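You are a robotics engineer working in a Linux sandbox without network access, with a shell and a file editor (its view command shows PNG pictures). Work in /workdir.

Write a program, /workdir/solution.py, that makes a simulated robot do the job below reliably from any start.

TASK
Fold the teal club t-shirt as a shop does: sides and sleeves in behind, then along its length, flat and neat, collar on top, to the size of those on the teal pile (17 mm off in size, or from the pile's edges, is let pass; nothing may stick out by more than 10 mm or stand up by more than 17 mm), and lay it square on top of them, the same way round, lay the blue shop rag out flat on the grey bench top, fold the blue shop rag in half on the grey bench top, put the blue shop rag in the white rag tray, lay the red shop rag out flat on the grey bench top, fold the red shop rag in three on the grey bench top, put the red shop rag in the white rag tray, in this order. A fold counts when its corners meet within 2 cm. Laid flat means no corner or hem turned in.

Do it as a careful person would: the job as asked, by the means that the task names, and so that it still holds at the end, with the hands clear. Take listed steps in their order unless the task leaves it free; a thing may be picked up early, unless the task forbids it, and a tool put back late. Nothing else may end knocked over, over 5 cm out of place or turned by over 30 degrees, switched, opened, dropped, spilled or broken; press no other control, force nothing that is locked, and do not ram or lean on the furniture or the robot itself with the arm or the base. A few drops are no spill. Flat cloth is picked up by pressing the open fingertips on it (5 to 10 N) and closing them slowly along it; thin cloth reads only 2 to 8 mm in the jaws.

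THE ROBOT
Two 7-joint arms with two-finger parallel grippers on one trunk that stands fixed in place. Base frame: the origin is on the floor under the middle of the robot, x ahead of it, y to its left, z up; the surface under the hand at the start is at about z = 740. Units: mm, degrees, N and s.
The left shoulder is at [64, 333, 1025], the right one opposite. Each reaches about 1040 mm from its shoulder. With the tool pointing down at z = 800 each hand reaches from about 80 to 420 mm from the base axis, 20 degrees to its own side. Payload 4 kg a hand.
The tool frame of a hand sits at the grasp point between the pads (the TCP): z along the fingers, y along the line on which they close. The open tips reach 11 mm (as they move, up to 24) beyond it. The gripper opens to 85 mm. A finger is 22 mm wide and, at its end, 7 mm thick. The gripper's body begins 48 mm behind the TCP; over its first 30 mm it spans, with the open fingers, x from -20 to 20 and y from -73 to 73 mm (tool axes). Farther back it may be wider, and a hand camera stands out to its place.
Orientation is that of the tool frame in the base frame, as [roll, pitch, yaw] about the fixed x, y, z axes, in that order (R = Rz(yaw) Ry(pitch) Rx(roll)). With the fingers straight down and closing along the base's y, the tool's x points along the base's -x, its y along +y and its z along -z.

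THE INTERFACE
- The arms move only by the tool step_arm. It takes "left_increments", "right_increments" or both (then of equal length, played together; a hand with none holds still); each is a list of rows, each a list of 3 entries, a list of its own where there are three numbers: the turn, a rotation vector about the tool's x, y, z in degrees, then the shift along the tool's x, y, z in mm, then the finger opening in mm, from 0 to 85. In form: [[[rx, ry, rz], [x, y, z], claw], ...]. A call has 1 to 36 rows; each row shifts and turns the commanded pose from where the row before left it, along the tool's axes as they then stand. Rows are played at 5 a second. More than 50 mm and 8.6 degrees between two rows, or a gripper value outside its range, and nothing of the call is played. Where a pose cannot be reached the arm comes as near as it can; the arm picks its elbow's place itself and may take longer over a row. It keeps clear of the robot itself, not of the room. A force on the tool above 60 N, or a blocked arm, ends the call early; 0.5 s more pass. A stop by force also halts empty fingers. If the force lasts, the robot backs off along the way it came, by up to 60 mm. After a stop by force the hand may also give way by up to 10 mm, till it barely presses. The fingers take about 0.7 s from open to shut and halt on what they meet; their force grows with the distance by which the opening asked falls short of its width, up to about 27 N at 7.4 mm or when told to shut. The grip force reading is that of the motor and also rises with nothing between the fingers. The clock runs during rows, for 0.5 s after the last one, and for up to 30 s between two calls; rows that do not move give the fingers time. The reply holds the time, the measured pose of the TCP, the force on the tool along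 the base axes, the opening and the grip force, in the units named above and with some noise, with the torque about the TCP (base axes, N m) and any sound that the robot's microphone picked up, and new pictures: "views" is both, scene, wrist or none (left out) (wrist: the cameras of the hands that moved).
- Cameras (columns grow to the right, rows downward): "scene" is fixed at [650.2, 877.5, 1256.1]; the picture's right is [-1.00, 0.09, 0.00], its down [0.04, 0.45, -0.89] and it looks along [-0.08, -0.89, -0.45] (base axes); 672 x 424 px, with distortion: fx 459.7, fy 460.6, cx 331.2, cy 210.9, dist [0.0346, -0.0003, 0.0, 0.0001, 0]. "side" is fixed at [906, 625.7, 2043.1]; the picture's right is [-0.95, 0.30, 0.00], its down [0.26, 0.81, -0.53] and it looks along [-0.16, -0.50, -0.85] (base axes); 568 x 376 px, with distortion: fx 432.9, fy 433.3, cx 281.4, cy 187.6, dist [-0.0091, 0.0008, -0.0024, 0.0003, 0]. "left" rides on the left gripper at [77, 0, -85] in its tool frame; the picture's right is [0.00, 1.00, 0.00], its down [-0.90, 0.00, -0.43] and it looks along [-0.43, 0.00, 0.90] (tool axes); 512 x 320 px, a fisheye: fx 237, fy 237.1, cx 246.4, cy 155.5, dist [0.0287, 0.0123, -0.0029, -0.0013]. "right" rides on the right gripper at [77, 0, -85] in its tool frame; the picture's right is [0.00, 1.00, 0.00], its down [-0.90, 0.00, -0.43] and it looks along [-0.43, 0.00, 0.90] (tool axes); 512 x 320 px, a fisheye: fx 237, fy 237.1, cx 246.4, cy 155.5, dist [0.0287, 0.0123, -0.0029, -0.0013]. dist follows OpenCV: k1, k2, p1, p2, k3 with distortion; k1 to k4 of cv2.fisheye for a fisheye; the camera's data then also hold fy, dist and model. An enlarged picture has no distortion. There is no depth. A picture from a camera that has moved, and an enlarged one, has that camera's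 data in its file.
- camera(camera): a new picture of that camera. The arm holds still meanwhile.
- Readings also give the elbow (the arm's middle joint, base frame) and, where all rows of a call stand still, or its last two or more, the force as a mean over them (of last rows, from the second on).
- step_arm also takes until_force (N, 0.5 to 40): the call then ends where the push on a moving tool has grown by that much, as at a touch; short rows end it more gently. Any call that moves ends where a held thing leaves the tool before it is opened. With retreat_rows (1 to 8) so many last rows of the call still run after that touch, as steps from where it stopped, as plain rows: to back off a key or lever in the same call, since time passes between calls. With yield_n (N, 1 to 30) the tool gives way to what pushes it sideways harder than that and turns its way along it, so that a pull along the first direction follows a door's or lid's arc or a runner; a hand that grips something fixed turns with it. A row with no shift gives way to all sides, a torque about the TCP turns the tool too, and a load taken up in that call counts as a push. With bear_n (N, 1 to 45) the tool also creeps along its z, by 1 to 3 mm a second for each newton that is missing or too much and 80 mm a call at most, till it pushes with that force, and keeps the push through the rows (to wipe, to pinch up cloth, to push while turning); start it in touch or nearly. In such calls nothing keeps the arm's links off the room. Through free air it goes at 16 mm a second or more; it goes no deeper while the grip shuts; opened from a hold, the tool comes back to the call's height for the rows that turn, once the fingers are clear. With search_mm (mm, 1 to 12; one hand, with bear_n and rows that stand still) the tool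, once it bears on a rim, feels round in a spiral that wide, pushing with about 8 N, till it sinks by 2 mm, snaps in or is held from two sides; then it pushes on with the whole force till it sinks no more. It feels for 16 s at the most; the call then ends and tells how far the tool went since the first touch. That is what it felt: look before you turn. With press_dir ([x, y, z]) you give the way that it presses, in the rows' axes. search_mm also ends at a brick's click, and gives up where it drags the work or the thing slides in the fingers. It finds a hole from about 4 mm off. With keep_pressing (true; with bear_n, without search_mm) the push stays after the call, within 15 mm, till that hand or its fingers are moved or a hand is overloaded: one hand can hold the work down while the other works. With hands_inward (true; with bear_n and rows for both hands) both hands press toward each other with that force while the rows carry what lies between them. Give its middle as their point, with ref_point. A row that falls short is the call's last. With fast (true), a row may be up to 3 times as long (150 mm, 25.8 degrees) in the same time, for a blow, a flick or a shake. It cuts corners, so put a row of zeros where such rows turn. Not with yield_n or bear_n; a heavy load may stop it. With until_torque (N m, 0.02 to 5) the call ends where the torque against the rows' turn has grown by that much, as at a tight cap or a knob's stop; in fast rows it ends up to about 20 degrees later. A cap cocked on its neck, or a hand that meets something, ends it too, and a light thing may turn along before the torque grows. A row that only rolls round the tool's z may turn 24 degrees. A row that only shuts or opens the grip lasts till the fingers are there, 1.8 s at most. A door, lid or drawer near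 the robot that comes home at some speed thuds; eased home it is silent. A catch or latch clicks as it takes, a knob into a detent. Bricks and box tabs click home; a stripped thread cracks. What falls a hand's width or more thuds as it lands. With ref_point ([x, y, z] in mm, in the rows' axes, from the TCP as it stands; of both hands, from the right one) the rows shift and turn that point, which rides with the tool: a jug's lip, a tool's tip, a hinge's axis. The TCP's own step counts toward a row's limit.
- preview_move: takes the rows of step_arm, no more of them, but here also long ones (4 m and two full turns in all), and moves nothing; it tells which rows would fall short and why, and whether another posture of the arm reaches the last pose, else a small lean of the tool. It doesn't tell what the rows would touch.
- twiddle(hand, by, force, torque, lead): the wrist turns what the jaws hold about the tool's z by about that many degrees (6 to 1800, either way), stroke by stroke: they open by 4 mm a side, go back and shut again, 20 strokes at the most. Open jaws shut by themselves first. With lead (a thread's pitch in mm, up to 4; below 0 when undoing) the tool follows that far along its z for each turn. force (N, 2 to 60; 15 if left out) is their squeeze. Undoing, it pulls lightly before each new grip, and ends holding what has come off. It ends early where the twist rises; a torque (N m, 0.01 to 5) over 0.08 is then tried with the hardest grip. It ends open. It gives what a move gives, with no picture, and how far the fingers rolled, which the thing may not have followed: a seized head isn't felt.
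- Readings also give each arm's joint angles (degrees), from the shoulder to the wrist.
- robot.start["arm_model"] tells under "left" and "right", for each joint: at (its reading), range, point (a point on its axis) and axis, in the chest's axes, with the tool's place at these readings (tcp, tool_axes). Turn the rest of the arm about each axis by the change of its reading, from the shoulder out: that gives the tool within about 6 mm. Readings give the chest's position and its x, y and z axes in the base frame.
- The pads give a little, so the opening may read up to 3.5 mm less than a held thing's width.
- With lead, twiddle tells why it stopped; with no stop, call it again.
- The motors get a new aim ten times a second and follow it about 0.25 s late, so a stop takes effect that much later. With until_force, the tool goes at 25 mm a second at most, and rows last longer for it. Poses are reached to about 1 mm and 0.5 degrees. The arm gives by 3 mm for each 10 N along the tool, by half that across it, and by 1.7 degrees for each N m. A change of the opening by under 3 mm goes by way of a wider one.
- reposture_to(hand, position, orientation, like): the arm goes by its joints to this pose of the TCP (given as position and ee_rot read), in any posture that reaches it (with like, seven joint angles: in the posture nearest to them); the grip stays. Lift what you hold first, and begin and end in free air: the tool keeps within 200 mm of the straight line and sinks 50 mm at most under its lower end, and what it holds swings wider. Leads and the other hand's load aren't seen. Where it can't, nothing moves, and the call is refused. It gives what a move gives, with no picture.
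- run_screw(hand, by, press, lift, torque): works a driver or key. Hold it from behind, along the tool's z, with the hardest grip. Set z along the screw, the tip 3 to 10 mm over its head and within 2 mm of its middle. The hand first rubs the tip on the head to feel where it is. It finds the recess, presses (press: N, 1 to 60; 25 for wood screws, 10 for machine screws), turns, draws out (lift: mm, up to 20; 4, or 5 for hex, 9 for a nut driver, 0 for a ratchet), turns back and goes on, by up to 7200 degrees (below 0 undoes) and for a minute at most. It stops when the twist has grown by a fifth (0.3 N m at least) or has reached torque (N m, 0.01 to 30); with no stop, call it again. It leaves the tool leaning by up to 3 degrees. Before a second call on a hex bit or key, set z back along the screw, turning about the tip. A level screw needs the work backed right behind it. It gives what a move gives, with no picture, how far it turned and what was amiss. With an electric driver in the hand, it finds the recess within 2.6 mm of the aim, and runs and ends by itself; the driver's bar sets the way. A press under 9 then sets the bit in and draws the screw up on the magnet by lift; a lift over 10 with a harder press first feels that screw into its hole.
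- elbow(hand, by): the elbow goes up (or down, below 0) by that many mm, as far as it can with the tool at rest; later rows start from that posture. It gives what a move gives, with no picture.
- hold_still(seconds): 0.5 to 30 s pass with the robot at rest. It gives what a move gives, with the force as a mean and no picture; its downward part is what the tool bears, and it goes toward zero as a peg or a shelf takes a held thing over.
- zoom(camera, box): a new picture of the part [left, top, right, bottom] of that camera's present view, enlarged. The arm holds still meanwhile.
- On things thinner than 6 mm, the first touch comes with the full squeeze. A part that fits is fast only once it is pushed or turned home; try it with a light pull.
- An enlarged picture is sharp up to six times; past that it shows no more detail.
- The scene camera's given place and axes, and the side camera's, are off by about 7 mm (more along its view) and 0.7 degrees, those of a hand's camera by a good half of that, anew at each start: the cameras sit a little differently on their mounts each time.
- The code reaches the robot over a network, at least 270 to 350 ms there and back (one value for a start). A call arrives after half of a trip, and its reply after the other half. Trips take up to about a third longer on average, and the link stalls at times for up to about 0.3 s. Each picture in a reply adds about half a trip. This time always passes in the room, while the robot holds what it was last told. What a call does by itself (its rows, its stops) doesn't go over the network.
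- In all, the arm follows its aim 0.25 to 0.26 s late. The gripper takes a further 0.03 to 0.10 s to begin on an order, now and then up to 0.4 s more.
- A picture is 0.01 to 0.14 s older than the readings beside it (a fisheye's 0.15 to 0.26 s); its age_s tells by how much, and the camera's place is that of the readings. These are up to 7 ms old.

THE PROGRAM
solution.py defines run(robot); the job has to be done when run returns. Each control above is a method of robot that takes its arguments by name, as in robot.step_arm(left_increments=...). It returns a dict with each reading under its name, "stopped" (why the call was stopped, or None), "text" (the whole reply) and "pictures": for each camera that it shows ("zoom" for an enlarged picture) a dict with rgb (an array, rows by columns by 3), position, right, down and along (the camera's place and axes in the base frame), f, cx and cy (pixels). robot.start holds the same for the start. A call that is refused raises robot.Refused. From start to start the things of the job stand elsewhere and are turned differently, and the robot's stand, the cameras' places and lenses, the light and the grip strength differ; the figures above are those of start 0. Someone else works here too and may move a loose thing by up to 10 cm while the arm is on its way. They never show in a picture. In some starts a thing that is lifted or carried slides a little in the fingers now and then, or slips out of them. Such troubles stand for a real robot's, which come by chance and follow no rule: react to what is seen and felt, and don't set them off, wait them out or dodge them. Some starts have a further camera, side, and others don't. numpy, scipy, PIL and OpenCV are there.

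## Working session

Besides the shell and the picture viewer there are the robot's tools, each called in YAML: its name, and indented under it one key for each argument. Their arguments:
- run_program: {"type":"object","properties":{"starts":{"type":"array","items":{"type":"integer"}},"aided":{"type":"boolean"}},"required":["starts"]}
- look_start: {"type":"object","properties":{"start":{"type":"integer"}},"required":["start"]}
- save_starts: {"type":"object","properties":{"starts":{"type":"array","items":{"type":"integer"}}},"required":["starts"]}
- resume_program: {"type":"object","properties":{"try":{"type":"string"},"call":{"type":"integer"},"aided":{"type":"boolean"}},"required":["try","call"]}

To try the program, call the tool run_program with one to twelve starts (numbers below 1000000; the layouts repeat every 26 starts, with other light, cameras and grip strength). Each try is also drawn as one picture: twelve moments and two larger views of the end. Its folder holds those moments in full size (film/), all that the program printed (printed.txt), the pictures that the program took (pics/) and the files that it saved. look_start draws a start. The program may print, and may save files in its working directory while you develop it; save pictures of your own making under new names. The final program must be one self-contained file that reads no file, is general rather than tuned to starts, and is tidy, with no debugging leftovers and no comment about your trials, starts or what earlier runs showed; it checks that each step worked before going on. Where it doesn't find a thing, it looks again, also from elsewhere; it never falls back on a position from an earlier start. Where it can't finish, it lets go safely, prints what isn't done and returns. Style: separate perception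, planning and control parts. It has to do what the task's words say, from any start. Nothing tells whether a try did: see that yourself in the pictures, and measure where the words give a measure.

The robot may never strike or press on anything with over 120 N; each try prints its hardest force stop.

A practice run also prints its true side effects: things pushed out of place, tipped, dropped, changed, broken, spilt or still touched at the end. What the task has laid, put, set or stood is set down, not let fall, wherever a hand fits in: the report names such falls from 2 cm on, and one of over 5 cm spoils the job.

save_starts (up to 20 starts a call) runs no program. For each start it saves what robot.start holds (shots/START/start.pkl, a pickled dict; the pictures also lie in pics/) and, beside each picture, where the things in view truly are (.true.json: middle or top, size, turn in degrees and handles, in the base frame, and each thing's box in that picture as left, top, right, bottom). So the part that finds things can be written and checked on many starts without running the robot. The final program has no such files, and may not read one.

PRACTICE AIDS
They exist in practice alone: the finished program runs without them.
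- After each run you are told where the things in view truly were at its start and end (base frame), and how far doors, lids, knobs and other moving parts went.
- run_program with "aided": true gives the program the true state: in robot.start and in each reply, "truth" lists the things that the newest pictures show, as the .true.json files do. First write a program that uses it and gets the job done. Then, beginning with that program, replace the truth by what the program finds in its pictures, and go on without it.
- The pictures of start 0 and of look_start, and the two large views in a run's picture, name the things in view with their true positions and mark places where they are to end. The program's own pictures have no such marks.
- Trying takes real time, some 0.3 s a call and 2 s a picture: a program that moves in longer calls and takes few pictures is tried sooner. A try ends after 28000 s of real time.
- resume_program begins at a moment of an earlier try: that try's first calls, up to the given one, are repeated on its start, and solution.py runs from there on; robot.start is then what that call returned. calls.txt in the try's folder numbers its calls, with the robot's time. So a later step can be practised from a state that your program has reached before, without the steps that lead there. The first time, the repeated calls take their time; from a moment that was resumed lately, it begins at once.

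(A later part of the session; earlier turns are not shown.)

```bash
cd /workdir; cat src/j_moves.py src/k_job.py src/z_dev.py exp/e9.py
```

```text
# ======================================================================================
# The job
# ======================================================================================

def outline_points(polygon, step=40.0):
    """Points along a polygon's sides, and a few within."""
    sides = [np.linspace(a, b, 1 + int(length(b - a) / step), endpoint=False) for a, b in zip(polygon, np.roll(polygon, -1, 0))]
    rim = np.concatenate(sides)
    return np.concatenate([rim, (rim[::3] + rim.mean(0)) / 2])


def within_reach(place):
    return np.clip(place, (270, -420), (790, 560))


class Worker:
    """The moves that the job is made of. Each returns the outline in which the cloth should then lie."""

    def __init__(self, robot):
        self.room = Room()
        self.body = Body(robot, self.room)
        self.eyes = Eyes(self.body)
        self.fingers = Fingers(self.body)

    def holds(self, grips, stops):
        return plan_holds(self.body.arms, self.room, grips, stops)

    def move(self, holds, stops, outward):
        self.fingers.pinch(holds, stops)
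        self.fingers.carry(holds, stops, first=True)
        self.fingers.let_go(holds, outward)

    def draw_out(self, cloth, shape, tips, hang, home, bearings):
        """Lifts a cloth by the first of these tips that a hand can take, and lays it down drawn out long."""
        footprint = outline_points(np.array([(0, 30), (0, -30), (-hang / 2, -110), (-hang, -80), (-hang, 80), (-hang / 2, 110)]))

        def bother(places, bearing):
            return 0.3 * np.linalg.norm(places - direction(bearing) * hang / 2 - home, axis=1)

        placings = list(itertools.islice(self.room.placings(cloth, footprint, bearings, bother), 4))
        for tip in tips:
            grips = [Grip(tip, shape.outward(tip), closings=(0, 45, -45, 90), opening=40, depth=32)]
            for end, bearing in placings:
                above = within_reach(end - direction(bearing) * (hang + V['drag1']))
                stops = hang_stops(grips, shape.centre, hang, above[None], 0)
                stops += lay_stops(end[None], bearing, length(end - above), BENCH, 0)
                holds = self.holds(grips, stops)
                if holds:
                    hook('plan', 'draw_out', grips, holds, stops)
                    self.move(holds, stops, [direction(bearing)])
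                    return end + rotated(footprint, bearing), end
        raise NoWay(f"no hand can take the {CLOTHS[cloth]}")

    def lay_out(self, cloth, shape, grips, span, footprint, home, lead=None, wanted=None):
        """Lifts a cloth by two grips, draws it taut and lays it down with the grips ahead.

        The footprint is the cloth as it should lie behind the grips. lead is the way that the
        cloth must go, as it lies now, for the right face to come up; wanted is the best bearing.
        """
        hang, middle = -footprint[:, 0].min(), (footprint.min(0) + footprint.max(0)) / 2
        line = unit(grips[0].edge - grips[1].edge)
        footprint = outline_points(footprint)

        def turn_for(bearing):
            if lead is None:
                return wrap(bearing - heading(left_of(line)), 180)
            return wrap(bearing - heading(left_of(line) * np.sign(left_of(line) @ lead)))

        def bother(places, bearing):
            behind = places - direction(bearing) * (hang + 20)
            askew = abs(wrap(bearing, 180)) * 0.8 if wanted is None else abs(wrap(bearing - wanted)) * 1.5
            return (0.3 * np.linalg.norm(places + rotated(middle, bearing) - home, axis=1) + askew
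                    + 0.6 * np.linalg.norm(behind - within_reach(behind), axis=1)
                    + 0.6 * np.linalg.norm(places - np.clip(places, (300, -300), (680, 330)), axis=1)
                    + 4 * max(abs(turn_for(bearing)) - 100, 0))

        for end, bearing in itertools.islice(self.room.placings(cloth, footprint, range(0, 360, 15), bother), 16):
            turn, way = turn_for(bearing), direction(bearing)
            above = within_reach(end - way * (hang + V['drag2']))
            apart = np.outer((0.5, -0.5), rotated(line, turn))
            first = min(span - 25, length(grips[0].edge - grips[1].edge) + 40)
            rising = hang_stops(grips, shape.centre, hang, above + apart * first, turn)

            def laying(width):
                start = Stop(above + apart * width, rising[-1].heights, turn)
                return [start] + lay_stops(end + apart * width, bearing, length(end - above), BENCH, turn)

            holds = self.holds(grips, rising + laying(span))
            if holds:
                hook('plan', 'lay_out', grips, holds, rising + laying(span))
                self.fingers.pinch(holds, rising + laying(span))
                self.fingers.carry(holds, rising, first=True)
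                width = self.fingers.stretch(holds, span + 70) - V['slack']
                hook('span', span, width)
                self.fingers.carry(holds, laying(width))
                self.fingers.let_go(holds, [unit(way + V['splay'] * side) for side in 2 * apart])
                return end + rotated(footprint, bearing)
        raise NoWay(f"the hands cannot lay the {CLOTHS[cloth]} out")

    def fold(self, grips, goals, floor):
        """Turns the flap with these grips over, so that its edge comes to lie at the goals."""
        stops = fold_stops(grips, goals, floor)
        holds = self.holds(grips, stops)
        if not holds:
            raise NoWay("the hands cannot make the fold")
        hook('plan', 'fold', grips, holds, stops)
        self.move(holds, stops, [unit(goal - grip.edge) for grip, goal in zip(grips, goals)])

    def transfer(self, choices, floor):
        """Carries a folded cloth in the first of these ways (grips, its box, the box to fill, flip) that the arms allow."""
        for grips, packet, goal, flip in choices:
            stops = transfer_stops(grips, packet, goal, flip, floor)
            holds = self.holds(grips, stops)
            if holds:
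                hook('plan', 'transfer', grips, holds, stops)
                V.update(V['T'])
                self.move(holds, stops, [goal.axis] * len(grips))
                return goal
        raise NoWay("the hands cannot carry the cloth there")


def farthest_tips(shape, place, count=4):
    """The outline's tips that lie farthest from a place, well apart from each other."""
    tips = []
    for point in shape.rim[np.argsort(-np.linalg.norm(shape.rim - place, axis=1))]:
        if len(tips) < count and all(length(point - tip) > 70 for tip in tips):
            tips.append(point)
    return tips


def two_ends(shape):
    first = farthest_tips(shape, shape.centre, 1)[0]
    second = farthest_tips(shape, first, 1)[0]
    return farthest_tips(shape, second, 1)[0], second


def hem_pairs(shape, last_held):
    """Square corners, each with the end of a long straight side that leads away from it; the likeliest hems first."""
    pairs = []
    for corner, angle in shape.corners(112):
        ends = [shape.side_end(corner, sense) for sense in (1, -1)]
        spans = [length(end - corner) for end in ends]
        square = abs(abs(wrap(heading(ends[0] - corner) - heading(ends[1] - corner))) - 90)
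        far = 0 if last_held is None else length(corner - last_held)
        for end, span in zip(ends, spans):
            if 135 < span < RAG_SIDE + 15 and square < 22:
                pairs.append((2 * square + abs(angle - 90) - 0.3 * min(span, 220) - 0.3 * min(*spans, 120) - 0.5 * far, corner, end))
    return [pair[1:] for pair in sorted(pairs, key=lambda pair: pair[0])]


def corner_grip(shape, lie, corner, outward, **options):
    way = lie.way(corner, outward)
    return Grip(shape.tip(lie.at(corner), way, 35), way, **options)


def edge_grip(shape, lie, point, outward, **options):
    way = lie.way(point, outward)
    return Grip(shape.edge(lie.at(point), way, 35), way, **options)


def is_free(shape, lie, point):
    """Whether a point of the pattern's outline shows where it should, clear of the other layer."""
    return lie.clearance(point) > 12 and abs(shape.inside(lie.at(point))) < 28


def shoulder(across):
    half = np.array(SHIRT_HALF[3:6], float)
    return np.array([np.interp(abs(across), half[:, 1], half[:, 0]), across])


class Job(Worker):
    HOME = np.array([520.0, 20.0])

    def open_shirt(self, shape, last_held):
        """One move toward having the shirt flat, face down and with its collar to the robot."""
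        flat, creased = shape.fit(SHIRT)
        lie = creased if creased.score > flat.score + 0.035 else flat
        hook('fit', shape, lie, flat, creased)
        shoulders = [shoulder(V['U']), shoulder(-V['U'])]
        hems = [np.array([431.0, 157.0]), np.array([431.0, -157.0])]
        if lie.score > 0.82:
            for pair, ahead in ((shoulders, -1), (hems, 1)):
                if all(is_free(shape, lie, p) for p in pair) and lie.over(pair[0]) == lie.over(pair[1]):
                    face_up = shape.printed == (lie.over(pair[0]) == lie.over((150, 0)))
                    lead = lie.way(pair[0], (ahead, 0)) * (-1 if face_up else 1)
                    if ahead < 0:
                        grips = [edge_grip(shape, lie, p, (-1, 0.45 * np.sign(p[1])), closings=V['closings']) for p in pair]
                    else:
                        grips = [corner_grip(shape, lie, p, (1, np.sign(p[1])), closings=V['closings']) for p in pair]
                    footprint = (SHIRT * (1, 1.08) - (pair[0][0], 0)) * ahead
                    try:
                        return self.lay_out("teal", shape, grips, 2 * pair[0][1] - 10, footprint, self.HOME - (50, -20), lead,
                                            180 * (V['far'] != (ahead < 0))), None
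                    except NoWay:
                        continue
        ends = two_ends(shape)
        span = length(ends[0] - ends[1])
        if span > 465 and last_held is not None:
            grips = [Grip(tip, shape.outward(tip), closings=(0, 45, -45, 90), opening=40, depth=32) for tip in ends]
            footprint = np.array([(0, 265), (0, -265), (-300, -150), (-300, 150)], float)
            return self.lay_out("teal", shape, grips, span - 10, footprint, self.HOME), None
        tips = farthest_tips(shape, shape.centre if last_held is None else last_held)
        return self.draw_out("teal", shape, tips, 520, self.HOME + (60, 0), (90, 270, 75, 105, 255, 285))

    def open_rag(self, cloth, shape, last_held):
        """One move toward having a rag flat."""
        flat, creased = shape.fit(RAG)
        lie = creased if creased.score > flat.score + 0.03 else flat
        hook('fit', shape, lie, flat, creased)
        footprint = RAG - (RAG_SIDE / 2, 0)
        home = self.HOME - (50, 0)
        choices = []
        if lie.score > 0.88 and shape.area > 48000:
            pairs = [pair for pair in zip(RAG, np.roll(RAG, 1, 0)) if all(is_free(shape, lie, p) for p in pair)]
            pairs.sort(key=lambda pair: 0.4 * abs(wrap(heading(lie.at(pair[0]) - lie.at(pair[1])) - 90, 180))
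                       + 5 * max(abs(shape.inside(lie.at(p))) for p in pair))
            choices += [[corner_grip(shape, lie, p, p, closings=V['closings']) for p in pair] for pair in pairs]
        if last_held is not None or shape.area > 45000:
            choices += [[Grip(place, shape.outward(place), closings=(0, 45, -45), opening=40, depth=32) for place in pair]
                        for pair in hem_pairs(shape, last_held)]
        for grips in choices[:3]:
            try:
                span = length(grips[0].edge - grips[1].edge) - 25
                return self.lay_out(cloth, shape, grips, span, footprint, home), None
            except NoWay:
                continue
        tips = farthest_tips(shape, shape.centre if last_held is None else last_held)
        return self.draw_out(cloth, shape, tips, 385, self.HOME + (20, 0), (90, 270, 75, 105, 255, 285, 60, 120, 240, 300))

    def fold_rag(self, shape, box, share, floor):
        """Folds the edge that a box's axis points to back by a share of the box's length."""
        half, grips, goals = box.size / 2, [], []
        for across in (half[1] - V['corner'], V['corner'] - half[1]):
            edge = shape.edge(box.at(half[0], across), box.axis, 25)
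            far = shape.edge(box.at(-half[0], across), -box.axis, 25)
            grips.append(Grip(edge, box.axis))
            goals.append(edge + share * (far - edge))
        self.fold(grips, goals, floor)

    def into_tray(self, shape, box, floor):
        tray, choices = self.eyes.tray(), []
        grips = [Grip(shape.edge(box.at(box.size[0] / 2, across), box.axis, 25), box.axis, **V['G'])
                 for across in (V['tw'], -V['tw'])]
        for way in (left_of(tray.axis), -left_of(tray.axis)):
            for flip in (False, True):
                choices.append((grips, box, Box(tray.centre - 5 * way, way, box.size), flip))
        choices.sort(key=lambda c: abs(wrap(heading(c[2].axis) - heading(box.axis) + 180 * c[3])) - 20 * c[2].axis[0] * V['away'])
        return self.transfer(choices, floor)

    def fold_side(self, shape, lie, side, crease, outward):
        """Folds one side of the shirt, with its sleeve, in over the line through crease."""
        grips = [Grip(shape.edge(lie.spread((down, side * across)), outward, 50), outward, closings=(0, 25, -25))
                 for down, across in ((V['cuff'], 231), (415, 157))]
        goals = [grip.edge - 2 * ((grip.edge - crease) @ outward + V['bulge']) * outward for grip in grips]
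        self.fold(grips, goals, BENCH + V['sfloor'])

    def fold_hem(self, shape, strip):
        """Folds the hem of the strip, whose axis points to the collar, up toward the collar."""
        top = strip.local(shape.rim)[:, 0].max()
        grips = [Grip(shape.edge(strip.at(-strip.size[0] / 2, across), -strip.axis, 30), -strip.axis, **V['H'])
                 for across in (V['hw'], -V['hw'])]
        crease = strip.at(top - V['L'], 0)
        goals = [grip.edge + 2 * ((crease - grip.edge) @ strip.axis - V['hbulge']) * strip.axis for grip in grips]
        self.fold(grips, goals, BENCH + V['hfloor'])

    def onto_pile(self, shape, packet):
        pile = self.eyes.pile()
        grips = [Grip(shape.edge(packet.at(packet.size[0] / 2, across), packet.axis, 25), packet.axis, **V['P'])
                 for across in V['pw']]
        return self.transfer([(chosen, packet, Box(pile.centre, -pile.axis, packet.size), True)
                              for chosen in (grips, [Grip(packet.at(packet.size[0] / 2, 0), packet.axis, **V['P'])])], PILE_TOP + 2)

    def clear_pile(self):
        """Takes any rag that lies on the pile or against it out of the way."""
        for cloth in ("blue", "red"):
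            for _ in range(3):
                shape = self.room.cloths.get(cloth)
                if shape and self.room.pile.distance(shape.rim).min() > 45:
                    break
                shape = self.eyes.look(cloth)
                tips = [tip for tip in farthest_tips(shape, self.room.pile.centre) if self.room.pile.distance(tip) > 45]
                expected, _ = self.draw_out(cloth, shape, tips, 330, np.array([800.0, self.room.left - 200]), range(0, 360, 30))
                self.eyes.look(cloth, expected)


import pickle,traceback,os
np.set_printoptions(precision=1,suppress=True,linewidth=170)
V=dict(w=36,depth=28,inset=9,slip=4,lean=0,flean=0,tlean=0,low=3,tlow=4,wipe=30,rise=1,wrel=20,taut=1.5,slack=14,splay=0.5,drag1=140,drag2=70,drag3=8,U=165,closings=(0,45,-45),snap=False,
 corner=14,tw=105,away=1,cuff=136,bulge=3,sfloor=2,hw=72,L=225,hbulge=6,hfloor=8,pw=(0,),G={},H={},P={},T={},W=185,far=False)
NAMES=dict(teal='teal club t-shirt',blue='blue shop rag',red='red shop rag')
LOG=open('log.txt','w');D=dict(n=0,k=0)
def log(*a): print(*a,file=LOG,flush=True)
class Spy:
    def __init__(s,r): s.r=r;s.start=r.start;s.Refused=r.Refused;s.n=0;s.t=0;s.truth={}
    def __getattr__(s,name):
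        def f(**k):
            t=time.time();rep=getattr(s.r,name)(**k);s.n+=1;s.t=rep.get('t') or s.t
            for th in rep.get('truth') or []: s.truth[th['name']+('_top' if 'top' in th else '')]=th
            hs=[h for h in HANDS if h+'_increments' in k or k.get('hand')==h]
            odd=[l[:150] for l in rep['text'].split('\n') if ':' not in l[:24] and 'allow a turn' not in l and name not in('camera','zoom')]
            log('  #%d'%s.n,name,len(k.get(hs[0]+'_increments',[])) if hs else k.get('camera'),{a:b for a,b in k.items() if a in('bear_n','until_force','fast')} or '','t',rep.get('t') or '',*['%s %s F%s w%s g%s'%(h[0],np.round(rep[h+'_position']).astype(int),np.array(rep[h+'_force']),rep[h+'_width'],rep[h+'_gripper_force']) for h in hs if h+'_position' in rep],*odd)
            return rep
        return f
def shown(s):
    c=s.colours;g=c[...,0]-(c[...,1]+c[...,2])/3+4.9
    return np.ascontiguousarray((np.clip(np.exp(np.stack([g+c[...,2],g,g+c[...,1]],-1))-3,0,255)*(s.merit>0)[...,None]).astype(np.uint8))
DG=Grid((200,-450),(900,650),1.25)
def poly(P,col=(0,255,255),closed=True): cv2.polylines(D['im'],[(DG.index(np.array(P))[:,::-1]*8).astype(np.int32)],closed,col,1,cv2.LINE_AA,3)
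def text(t,row=0): cv2.putText(D['im'],t,(8,60+26*row),0,0.8,(255,255,255),2)
def save(): cv2.imwrite('o%02d.jpg'%D['n'],D['im'],[cv2.IMWRITE_JPEG_QUALITY,92])
def hook(kind,*a):
    J=D['J'];R=D['R']
    if kind=='look':
        cloth,shape,views=a;D['n']+=1;D['im']=shown(Sight(DG,shape.sight.z,views));t=R.truth.get(NAMES[cloth])
        log('LOOK',D['n'],cloth,'t',R.t,'area %.0f'%shape.area,'views',len(views),*([t['own_corners'],t.get('neck'),'open',t['lies_open'],'top',t['top_z']] if t else []))
        if t: text('top %d open %.2f'%(t['top_z']-740,t['lies_open']),1)
        for b in (J.room.pile,J.room.tray): poly(b.outline(),(200,200,200))
        s=shape.sight;pickle.dump(dict(cloth=cloth,corner=s.grid.corner,z=s.z,colours=cv2.imencode('.jpg',shown(s),[cv2.IMWRITE_JPEG_QUALITY,96])[1],mask=np.packbits(shape.mask),shape=s.grid.shape,truth=t),open('s%02d.pkl'%D['n'],'wb'))
        save()
    elif kind=='fit':
        shape,lie,flat,creased=a;log('FIT flat %.3f creased %.3f'%(flat.score,creased.score),shape.printed)
        text('%.2f %.2f'%(flat.score,creased.score))
        if lie.score>0.8:
            P=lie.spread(lie.pattern);poly(P)
            if lie.creased: poly(lie.mirror(P),(255,0,255))
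        save()
    elif kind=='box':
        log('BOX',a[0].centre,'%.1f'%heading(a[0].axis),a[0].size,*a[1:]);poly(a[0].outline());text('%d x %d'%tuple(a[0].size));save()
    elif kind=='plan':
        name,grips,holds,stops=a
        log('PLAN',name,'#%d'%R.n,*['%s %s %s -> %s %s'%(h.hand[0],h.grip.edge.round(),h.pinch[3:].round(),stops[-1].places[h.index].round(),h.pose(stops[-1])[3:].round()) for h in holds]);text(name,2)
        for h in holds:
            t=h.pinch[:3]+tool_axes(h.pinch)@fingertips(h.grip.opening);c=direction(h.pinch[3]+90);col=(0,255,0) if h.hand=='left' else (0,120,255)
            for sg in(1,-1): poly(Box(t[:2]+sg*c*(h.grip.opening/2+3.5),c,(7,22)).outline(),col)
            poly([s.places[h.index] for s in stops[-3:]],col,False)
        save()
    elif kind in('hover','pinched','laid','released'):
        if V['snap'] and kind!='hover':
            h=a[0][0].hand;p=J.body.picture(h);D['k']+=1;im=p['rgb'][90:290,146:346,::-1].copy();cv2.putText(im,'%d %s'%(D['n'],kind),(2,12),0,0.4,(0,255,255));cv2.imwrite('w%02d.jpg'%D['k'],im)
    else: log(kind.upper(),*a)
def run(robot):
    D['start']=STARTS.get(tuple(int(v) for v in robot.start['pictures'].get('scene',{'position':[0,0]})['position'][:2]))
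    D['R']=Spy(robot);D['J']=Job(D['R'])
    try: main(D['J'],D['start'])
    except Exception: log(traceback.format_exc());print(traceback.format_exc()[-200:])

def shirt(J):
    J.clear_pile();exp=held=None
    for i in range(8):
        shape=J.eyes.look('teal',exp)
        lie=shape.fit(SHIRT)[0]
        if lie.score>0.95 and not shape.printed and abs(wrap(lie.angle-180*V['far']))<50: hook('fit',shape,lie,lie,lie);break
        try: exp,held=J.open_shirt(shape,held)
        except Trouble as e: log('TROUBLE',e);J.fingers.put_down();exp=held=None
    V['snap']=True
    out=lie.way((200,0),(0,1));J.fold_side(shape,lie,1,lie.at((200,V['W']/2)),out)
    shape=J.eyes.look('teal');old=lie;lie=shape.refit(SHIRT,[*old.origin,old.angle,heading(out),92]);hook('fit',shape,lie,old,lie)
    if lie.score<0.93 or abs(wrap(lie.angle-old.angle))>15: log('OLD');lie=old
    E=np.array([shape.edge(old.at((d,92)),out,30) for d in np.linspace(70,400,12)]);ax=unit(E[-4:].mean(0)-E[:4].mean(0));o2=-left_of(ax)*np.sign(left_of(ax)@out)
    log('CREASE',(E-old.origin)@out)
    J.fold_side(shape,lie,-1,E.mean(0)+o2*V['W'],o2)
    shape=J.eyes.look('teal');strip=shape.box(-ax);hook('box',strip)
    J.fold_hem(shape,strip)
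    shape=J.eyes.look('teal',z=BENCH+10);packet=shape.box(-strip.axis);hook('box',packet);l=packet.local(shape.rim)[:,0]
    packet=Box(packet.at((packet.size[0]/2+l.min())/2,0),packet.axis,(packet.size[0]/2-l.min(),packet.size[1]))
    goal=J.onto_pile(shape,packet)
    shape=J.eyes.look('teal',goal.outline(),z=PILE_TOP+10,with_pile=True);hook('box',shape.box(J.room.pile.axis),J.room.pile.centre,heading(J.room.pile.axis))
def rag(J,c):
    exp=held=None
    for i in range(8):
        shape=J.eyes.look(c,exp);lie=shape.fit(RAG)[0]
        gaps=[float(shape.inside(lie.at(p))) for p in RAG];log('GAPS',np.array(gaps))
        if lie.score>0.955 and min(gaps)>-14: hook('fit',shape,lie,lie,lie);break
        V['snap']=shape.area>55000
        try: exp,held=J.open_rag(c,shape,held)
        except Trouble as e: log('TROUBLE',e);J.fingers.put_down();exp=held=None
    else: return
    V['snap']=True
    if c=='red':
        box=shape.box((1,0));hook('box',box);J.fold_rag(shape,box,0.655,BENCH+1);shape=J.eyes.look(c)
    box=shape.box((-1,0));hook('box',box);J.fold_rag(shape,box,1,BENCH+2)
    shape=J.eyes.look(c);box=shape.box(box.axis);hook('box',box)
    goal=J.into_tray(shape,box,BENCH+4)
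    shape=J.eyes.look(c,goal.outline(),z=BENCH+8);hook('box',shape.box(goal.axis))
def main(J,start):
    J.eyes.survey()
    SH={0:dict(far=True),1:dict(pw=(62,-62),P=dict(opening=50,depth=40),T=dict(wipe=35,wrel=30)),16:dict(tlean=40,P=dict(opening=50,depth=40),T=dict(wipe=35,wrel=30)),8:dict(far=True,H=dict(opening=44,depth=36),T=dict(wipe=0,wrel=40)),2:dict(far=True,flean=30,tlean=40,tlow=8),5:dict(w=30,depth=26,cuff=150,tlow=10)}
    RG={3:dict(),19:dict(w=40,depth=32,wipe=35),7:dict(wipe=0,wrel=40),9:dict(w=30,depth=26),11:dict(w=30,depth=34),15:dict(lean=30,flean=30,tlean=30)}
    if start in SH: V.update(SH[start]);shirt(J)
    else:
        V.update(RG.get(start,{}));c='red' if start in(3,7,11) else 'blue'
        sh=J.eyes.look('teal')
        J.draw_out('teal',sh,farthest_tips(sh,sh.centre),420,np.array([880.,0.]),(90,270));J.eyes.look('teal',np.array([[700,-200],[900,200],[700,200.]]))
        V['T']=dict(wipe=min(V['wipe'],12));rag(J,c)
```

```bash
cd /workdir; for s in 0 8 2; do echo == $s; grep -v '^  #' runs/011_start$s/log.txt | cut -c1-260; done; cat tools/grid.py tools/crop.py; ls runs/011_start0 runs/011_start0/film
```

```text
== 0
LOOK 1 blue t 21.9 area 22678 views 2 [[677.0, 325.0, 741.0], [665.0, 438.0, 741.0], [523.0, 416.0, 741.0], [551.0, 303.0, 741.0]] None open 0.31 top 791.0
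PLAN draw_out #12 l [710. 368.] [246.  -0.  -0.] -> [800. 580.] [246.  14.   5.]
LOOK 2 blue t 50.4 area 24284 views 2 [[719.0, 611.0, 749.0], [835.0, 494.0, 759.0], [831.0, 369.0, 741.0], [824.0, 384.0, 768.0]] None open 0.33 top 786.0
LOOK 3 teal t 55.6 area 30522 views 2 [[396.0, 103.0, 741.0], [411.0, 32.0, 741.0], [314.0, -33.0, 741.0], [479.0, 86.0, 741.0]] [393.0, -61.0, 745.0] open 0.21 top 851.0
FIT flat 0.434 creased 0.591 False
PLAN draw_out #22 r [498. 104.] [126.  -0.   0.] -> [580. 280.] [126.  12.  14.]
LOOK 4 teal t 91.4 area 74217 views 2 [[649.0, 74.0, 742.0], [495.0, -147.0, 747.0], [634.0, -154.0, 759.0], [586.0, 298.0, 743.0]] [594.0, 50.0, 761.0] open 0.5 top 786.0
FIT flat 0.574 creased 0.802 True
PLAN lay_out #33 l [562. 318.] [191.  -0.  -0.] -> [680. 260.] [183.   0.   0.] r [ 630. -167.] [185.  -0.  -0.] -> [ 680. -220.] [177.   0.   0.]
SPAN 479.92334416595276 471.8084702377335
LOOK 5 teal t 125.7 area 129226 views 3 [[395.0, 187.0, 743.0], [385.0, -129.0, 750.0], [709.0, -219.0, 748.0], [721.0, 253.0, 741.0]] [729.0, 12.0, 742.0] open 0.86 top 770.0
FIT flat 0.864 creased 0.942 True
PLAN lay_out #44 r [ 381. -130.] [314.   0.  -0.] -> [ 273. -121.] [211.   0.   0.] l [392. 185.] [224.  -0.  -0.] -> [ 567. -199.] [121.   0. -25.]
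SPAN 304.0 288.34835277142264
LOOK 6 teal t 163.0 area 135469 views 3 [[569.0, -221.0, 763.0], [273.0, -143.0, 751.0], [285.0, 168.0, 749.0], [717.0, 53.0, 747.0]] [524.0, 189.0, 742.0] open 0.9 top 774.0
FIT flat 0.930 creased 0.960 False
PLAN lay_out #55 r [658.  79.] [320.   0.  -0.] -> [ 660. -120.] [249.   0.   0.] l [354. 185.] [189.  -0.  -0.] -> [660. 200.] [118.   0.   0.]
SPAN 320.0 340.603738893065
LOOK 7 teal t 198.5 area 147411 views 3 [[330.0, -130.0, 744.0], [312.0, 178.0, 751.0], [639.0, 279.0, 746.0], [663.0, -207.0, 745.0]] [737.0, 37.0, 742.0] open 0.98 top 761.0
FIT flat 0.965 creased 0.965 False
PLAN fold #66 r [ 626. -206.] [182.  -0.  -0.] -> [614.  71.] [182.   0.   0.] l [ 343. -134.] [182.  -0.  -0.] -> [339. -25.] [182.   0.   0.]
LOOK 8 teal t 230.1 area 105606 views 2 [[323.0, 9.0, 757.0], [308.0, 168.0, 751.0], [631.0, 284.0, 747.0], [640.0, 92.0, 763.0]] [738.0, 52.0, 742.0] open 0.71 top 765.0
FIT flat 0.965 creased 0.970 False
CREASE [72. 73. 72. 72. 75. 76. 76. 76. 77. 75. 73. 71.]
PLAN fold #80 l [596. 270.] [183.  -0.  -0.] -> [608.  39.] [183.   0.   0.] r [324. 173.] [183.  -0.  -0.] -> [327. 108.] [183.   0.   0.]
LOOK 9 teal t 265.9 area 73776 views 2 [[323.0, 4.0, 758.0], [311.0, 83.0, 763.0], [625.0, 11.0, 773.0], [640.0, 62.0, 757.0]] [739.0, 38.0, 742.0] open 0.49 top 774.0
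BOX [528.3  27.4] 3.0 [424.8 176.9]
PLAN fold #94 l [307.  88.] [273.   0.  -0.] -> [702. 109.] [273.   0.   0.] r [342. -54.] [93. -0.  0.] -> [683. -37.] [93.  0.  0.]
LOOK 10 teal t 298.7 area 38750 views 2 [[724.0, 24.0, 775.0], [742.0, 102.0, 752.0], [648.0, 10.0, 760.0], [652.0, 67.0, 756.0]] [748.0, 37.0, 742.0] open 0.27 top 800.0
BOX [639.2  37.8] -177.1 [211.4 181.9]
PLAN transfer #107 l [533.  33.] [273.   0.  -0.] -> [285. 415.] [102.  -3.  -1.]
LOOK 11 teal t 341.2 area 39693 views 2 [[423.0, 479.0, 786.0], [413.0, 380.0, 797.0], [399.0, 475.0, 806.0], [427.0, 410.0, 789.0]] [462.0, 457.0, 783.0] open 0.26 top 833.0
BOX [364.5 429. ] 14.1 [226.  178.2] [370.3 434.1] 12.380756378173828
== 8
LOOK 1 blue t 21.4 area 22308 views 2 [[679.0, 426.0, 741.0], [665.0, 538.0, 741.0], [529.0, 528.0, 786.0], [575.0, 391.0, 750.0]] None open 0.27 top 810.0
PLAN draw_out #12 l [713. 553.] [108.  -0.   0.] -> [800. 680.] [108.  19.   9.]
LOOK 2 blue t 49.4 area 28197 views 2 [[773.0, 551.0, 746.0], [796.0, 681.0, 741.0], [751.0, 604.0, 741.0], [828.0, 478.0, 742.0]] None open 0.37 top 787.0
LOOK 3 teal t 54.4 area 30482 views 2 [[428.0, 216.0, 741.0], [434.0, 144.0, 741.0], [330.0, 91.0, 741.0], [509.0, 189.0, 741.0]] [405.0, 54.0, 745.0] open 0.21 top 851.0
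FIT flat 0.433 creased 0.613 False
PLAN draw_out #22 r [530. 203.] [119.  -0.   0.] -> [580. 280.] [119.  12.  14.]
LOOK 4 teal t 88.9 area 83206 views 3 [[633.0, 84.0, 741.0], [505.0, -119.0, 744.0], [621.0, -155.0, 756.0], [599.0, 311.0, 745.0]] [684.0, 65.0, 761.0] open 0.54 top 780.0
FIT flat 0.636 creased 0.897 True
PLAN lay_out #32 r [672. -90.] [71.  0.  0.] -> [835.  41.] [170.  24.  12.] l [634. 239.] [120.  -0.   0.] -> [525. -41.] [218.   0. -25.]
SPAN 320.0 333.7394822800765
LOOK 5 teal t 130.5 area 132282 views 3 [[432.0, 259.0, 753.0], [720.0, 349.0, 742.0], [904.0, 54.0, 750.0], [441.0, -64.0, 752.0]] [672.0, 9.0, 768.0] open 0.88 top 791.0
FIT flat 0.885 creased 0.963 False
PLAN lay_out #43 r [432. 260.] [241.  -0.  -0.] -> [340.   8.] [314.   0.   0.] l [721. 353.] [151.  -0.   0.] -> [340. 312.] [224.   0.   0.]
SPAN 304.0 286.865119256893
LOOK 6 teal t 170.3 area 143232 views 3 [[309.0, 5.0, 749.0], [316.0, 319.0, 742.0], [622.0, 318.0, 741.0], [620.0, -5.0, 741.0]] [737.0, 157.0, 742.0] open 0.93 top 768.0
FIT flat 0.933 creased 0.947 False
PLAN lay_out #54 r [693.  -9.] [246.  -0.  -0.] -> [619. -55.] [231.   0.   0.] l [694. 330.] [115.  -0.   0.] -> [701. 255.] [100.   0.   0.]
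SPAN 320.0 336.9745396213625
LOOK 7 teal t 207.9 area 148423 views 3 [[277.0, 45.0, 752.0], [365.0, 348.0, 742.0], [672.0, 298.0, 741.0], [560.0, -110.0, 741.0]] [727.0, 80.0, 742.0] open 0.97 top 764.0
FIT flat 0.961 creased 0.961 False
PLAN fold #65 r [ 541. -108.] [164.  -0.   0.] -> [611. 133.] [164.   2.   2.] l [292.  36.] [164.  -0.   0.] -> [324. 144.] [164.   0.   0.]
LOOK 8 teal t 243.1 area 109225 views 3 [[323.0, 185.0, 755.0], [356.0, 351.0, 742.0], [666.0, 310.0, 741.0], [638.0, 159.0, 759.0]] [731.0, 99.0, 742.0] open 0.72 top 765.0
FIT flat 0.961 creased 0.948 False
CREASE [70. 71. 72. 71. 72. 74. 75. 77. 78. 78. 74. 76.]
PLAN fold #77 r [662. 337.] [190.  44.   8.] -> [605. 122.] [190.   0.   0.] l [375. 347.] [140.  12. -10.] -> [351. 254.] [140.   0.   0.]
LOOK 9 teal t 271.6 area 73884 views 2 [[318.0, 180.0, 755.0], [324.0, 242.0, 758.0], [595.0, 128.0, 761.0], [624.0, 138.0, 758.0]] [716.0, 85.0, 742.0] open 0.5 top 783.0
BOX [510.8 133.6] -18.1 [421.1 174.5]
PLAN fold #87 l [328. 269.] [252.  -0.  -0.] -> [698. 148.] [252.   0.   0.] r [288. 131.] [252.   5.  14.] -> [648.  13.] [252.   0.  25.]
LOOK 10 teal t 303.1 area 37278 views 2 [[703.0, 52.0, 753.0], [734.0, 106.0, 747.0], [608.0, 130.0, 756.0], [629.0, 144.0, 756.0]] [715.0, 87.0, 742.0] open 0.26 top 779.0
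BOX [615.8 105.8] 161.8 [209.  180.3]
PLAN transfer #100 l [516. 139.] [252.  -0.  -0.] -> [381. 477.] [90.  0.  0.]
LOOK 11 teal t 346.4 area 38226 views 3 [[576.0, 579.0, 781.0], [535.0, 411.0, 783.0], [528.0, 431.0, 798.0], [526.0, 428.0, 809.0]] [549.0, 464.0, 786.0] open 0.25 top 838.0
BOX [479.4 480.6] 4.5 [209.7 182. ] [466.6 476.3] -0.45471954345703125
== 2
LOOK 1 blue t 29.4 area 22778 views 2 [[677.0, 425.0, 741.0], [665.0, 538.0, 741.0], [523.0, 516.0, 741.0], [551.0, 403.0, 741.0]] None open 0.31 top 791.0
PLAN draw_out #14 l [713. 547.] [101.  -0.   0.] -> [800. 680.] [101.  19.   9.]
LOOK 2 blue t 55.9 area 28146 views 2 [[748.0, 513.0, 747.0], [853.0, 696.0, 741.0], [770.0, 583.0, 741.0], [803.0, 514.0, 744.0]] None open 0.38 top 793.0
LOOK 3 teal t 61.0 area 30217 views 2 [[422.0, 192.0, 741.0], [436.0, 121.0, 741.0], [338.0, 57.0, 741.0], [505.0, 174.0, 741.0]] [417.0, 28.0, 745.0] open 0.2 top 851.0
FIT flat 0.451 creased 0.594 False
PLAN draw_out #24 r [525. 191.] [126.  -0.   0.] -> [580. 280.] [126.  12.  14.]
LOOK 4 teal t 92.2 area 58700 views 2 [[646.0, 94.0, 742.0], [509.0, -135.0, 742.0], [638.0, -157.0, 758.0], [583.0, 293.0, 742.0]] [576.0, 51.0, 765.0] open 0.4 top 793.0
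FIT flat 0.481 creased 0.719 True
PLAN lay_out #32 l [567. 316.] [185.  -0.  -0.] -> [680. 261.] [177.   0.   0.] r [ 635. -172.] [189.  -0.  -0.] -> [ 680. -221.] [181.   0.   0.]
SPAN 482.5566743581115 473.45185108088106
LOOK 5 teal t 127.4 area 116438 views 3 [[402.0, 188.0, 747.0], [380.0, -125.0, 751.0], [706.0, -219.0, 749.0], [711.0, 253.0, 741.0]] [649.0, 18.0, 742.0] open 0.78 top 766.0
FIT flat 0.808 creased 0.970 True
PLAN lay_out #43 l [396. 186.] [224.  -0.  -0.] -> [ 567. -179.] [122.   0. -25.] r [ 380. -127.] [314.   0.  -0.] -> [ 273. -101.] [212.   0.   0.]
SPAN 304.0 286.51266712750567
LOOK 6 teal t 170.4 area 134092 views 3 [[570.0, -201.0, 764.0], [280.0, -109.0, 756.0], [276.0, 186.0, 745.0], [708.0, 80.0, 748.0]] [527.0, 203.0, 742.0] open 0.9 top 772.0
FIT flat 0.914 creased 0.960 False
PLAN lay_out #54 r [674.  96.] [318.  22. -20.] -> [ 660. -120.] [247.   0.   0.] l [363. 202.] [186.  -0.  -0.] -> [660. 200.] [115.   0.   0.]
SPAN 320.0 353.56007257507616
LOOK 7 teal t 206.0 area 144078 views 3 [[337.0, -107.0, 742.0], [308.0, 198.0, 751.0], [635.0, 303.0, 750.0], [659.0, -170.0, 741.0]] [727.0, 64.0, 742.0] open 0.96 top 763.0
FIT flat 0.963 creased 0.963 False
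PLAN fold #65 r [ 617. -169.] [182.  -0.  -0.] -> [607.  88.] [182.  16. -19.] l [ 336. -106.] [182.  -0.  -0.] -> [331.   3.] [182.   1. -30.]
LOOK 8 teal t 233.0 area 106104 views 3 [[324.0, 35.0, 757.0], [304.0, 211.0, 752.0], [627.0, 317.0, 752.0], [628.0, 119.0, 766.0]] [729.0, 81.0, 742.0] open 0.71 top 772.0
FIT flat 0.963 creased 0.965 False
CREASE [72.  68.  63.2 62.7 63.  65.  66.  66.  68.  70.  68.  67. ]
PLAN fold #77 l [596. 307.] [183.  -0.  -0.] -> [607.  71.] [183.  -1.  30.] r [320. 218.] [183.  -0.  -0.] -> [324. 133.] [183.  -1.  30.]
LOOK 9 teal t 257.3 area 79083 views 2 [[321.0, 16.0, 757.0], [307.0, 90.0, 755.0], [626.0, 40.0, 774.0], [627.0, 83.0, 759.0]] [729.0, 55.0, 742.0] open 0.52 top 774.0
BOX [516.7  56.7] 1.0 [422.9 186.7]
PLAN fold #87 l [299. 125.] [271.   0.  -0.] -> [688. 132.] [271. -10.  -7.] r [307. -19.] [91. -0.  0.] -> [686. -12.] [91. -6. 12.]
LOOK 10 teal t 291.7 area 40390 views 2 [[715.0, 26.0, 744.0], [721.0, 99.0, 753.0], [634.0, 38.0, 765.0], [623.0, 85.0, 757.0]] [726.0, 60.0, 742.0] open 0.28 top 775.0
BOX [617.4  56.2] -176.1 [209.  193.4]
PLAN transfer #100 l [513.  49.] [94. -2. 30.] -> [290. 501.] [258.   8.   0.]
LOOK 11 teal t 334.8 area 38243 views 2 [[477.0, 562.0, 792.0], [453.0, 515.0, 785.0], [425.0, 556.0, 805.0], [417.0, 518.0, 799.0]] [485.0, 503.0, 797.0] open 0.2 top 847.0
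BOX [377.8 494.3] -6.4 [204.5 195.5] [373.  483.6] -11.749977111816406
import sys,glob,cv2,numpy as np
# grid.py run scale pattern starts...
run,sc,pat=sys.argv[1],float(sys.argv[2]),sys.argv[3]
rows=[]
for s in sys.argv[4:]:
    ims=[]
    for f in sorted(glob.glob(f'runs/{run}_start{s}/{pat}')):
        im=cv2.resize(cv2.imread(f),None,fx=sc,fy=sc,interpolation=cv2.INTER_AREA);cv2.putText(im,s+':'+f.split('/')[-1][:-4],(4,14),0,0.5,(0,255,255),1);ims.append(im)
    if ims:
        H=max(i.shape[0] for i in ims)
        rows.append(np.hstack([np.pad(i,((0,H-i.shape[0]),(0,2),(0,0))) for i in ims]))
W=max(r.shape[1] for r in rows)
cv2.imwrite('out/m.png',np.vstack([np.pad(r,((0,2),(0,W-r.shape[1]),(0,0))) for r in rows]))
import sys,pickle,cv2,numpy as np
# crop.py scale run:start:n ...
sc=float(sys.argv[1]);ims=[]
for a in sys.argv[2:]:
    r,s,n=a.split(':');d=pickle.load(open(f'runs/{r}_start{s}/s{int(n):02d}.pkl','rb'));im=cv2.imdecode(d['colours'],1)
    im=cv2.resize(im[45:-45,45:-45],None,fx=sc,fy=sc,interpolation=cv2.INTER_AREA if sc<1 else cv2.INTER_CUBIC);im=np.clip(im*1.25,0,255).astype(np.uint8)
    t=d['truth'];cv2.putText(im,a+(' top %d'%(t['top_z']-740) if t else ''),(4,14),0,0.5,(0,255,255),1);ims.append(im)
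rows=[[]]
for i in ims:
    if sum(k.shape[1] for k in rows[-1])+i.shape[1]>2000: rows.append([])
    rows[-1].append(i)
R=[]
for r in rows:
    H=max(i.shape[0] for i in r);R.append(np.hstack([np.pad(i,((0,H-i.shape[0]),(0,2),(0,0))) for i in r]))
W=max(r.shape[1] for r in R)
cv2.imwrite('out/c.png',np.vstack([np.pad(r,((0,2),(0,W-r.shape[1]),(0,0))) for r in R]))
runs/011_start0:
calls.txt
film
film.png
log.txt
o01.jpg
o02.jpg
o03.jpg
o04.jpg
o05.jpg
o06.jpg
o07.jpg
o08.jpg
o09.jpg
o10.jpg
o11.jpg
pics
printed.txt
s01.pkl
s02.pkl
s03.pkl
s04.pkl
s05.pkl
s06.pkl
s07.pkl
s08.pkl
s09.pkl
s10.pkl
s11.pkl
solution.py
w01.jpg
w02.jpg
w03.jpg
w04.jpg
w05.jpg
w06.jpg
w07.jpg
w08.jpg
w09.jpg
w10.jpg
w11.jpg
w12.jpg

runs/011_start0/film:
00_0s.png
01_16s.png
02_36s.png
03_63s.png
04_85s.png
05_107s.png
06_126s.png
07_156s.png
08_190s.png
09_245s.png
10_299s.png
11_342s.png
```

```bash
cd /workdir; python3 tools/crop.py 0.9 011:0:7 011:0:8 011:0:9 011:0:10 011:0:11 011:8:7 011:8:8 011:8:9 011:8:10 011:8:11 011:2:7 011:2:8 011:2:9 011:2:10 011:2:11
```

```text
(no output)
```

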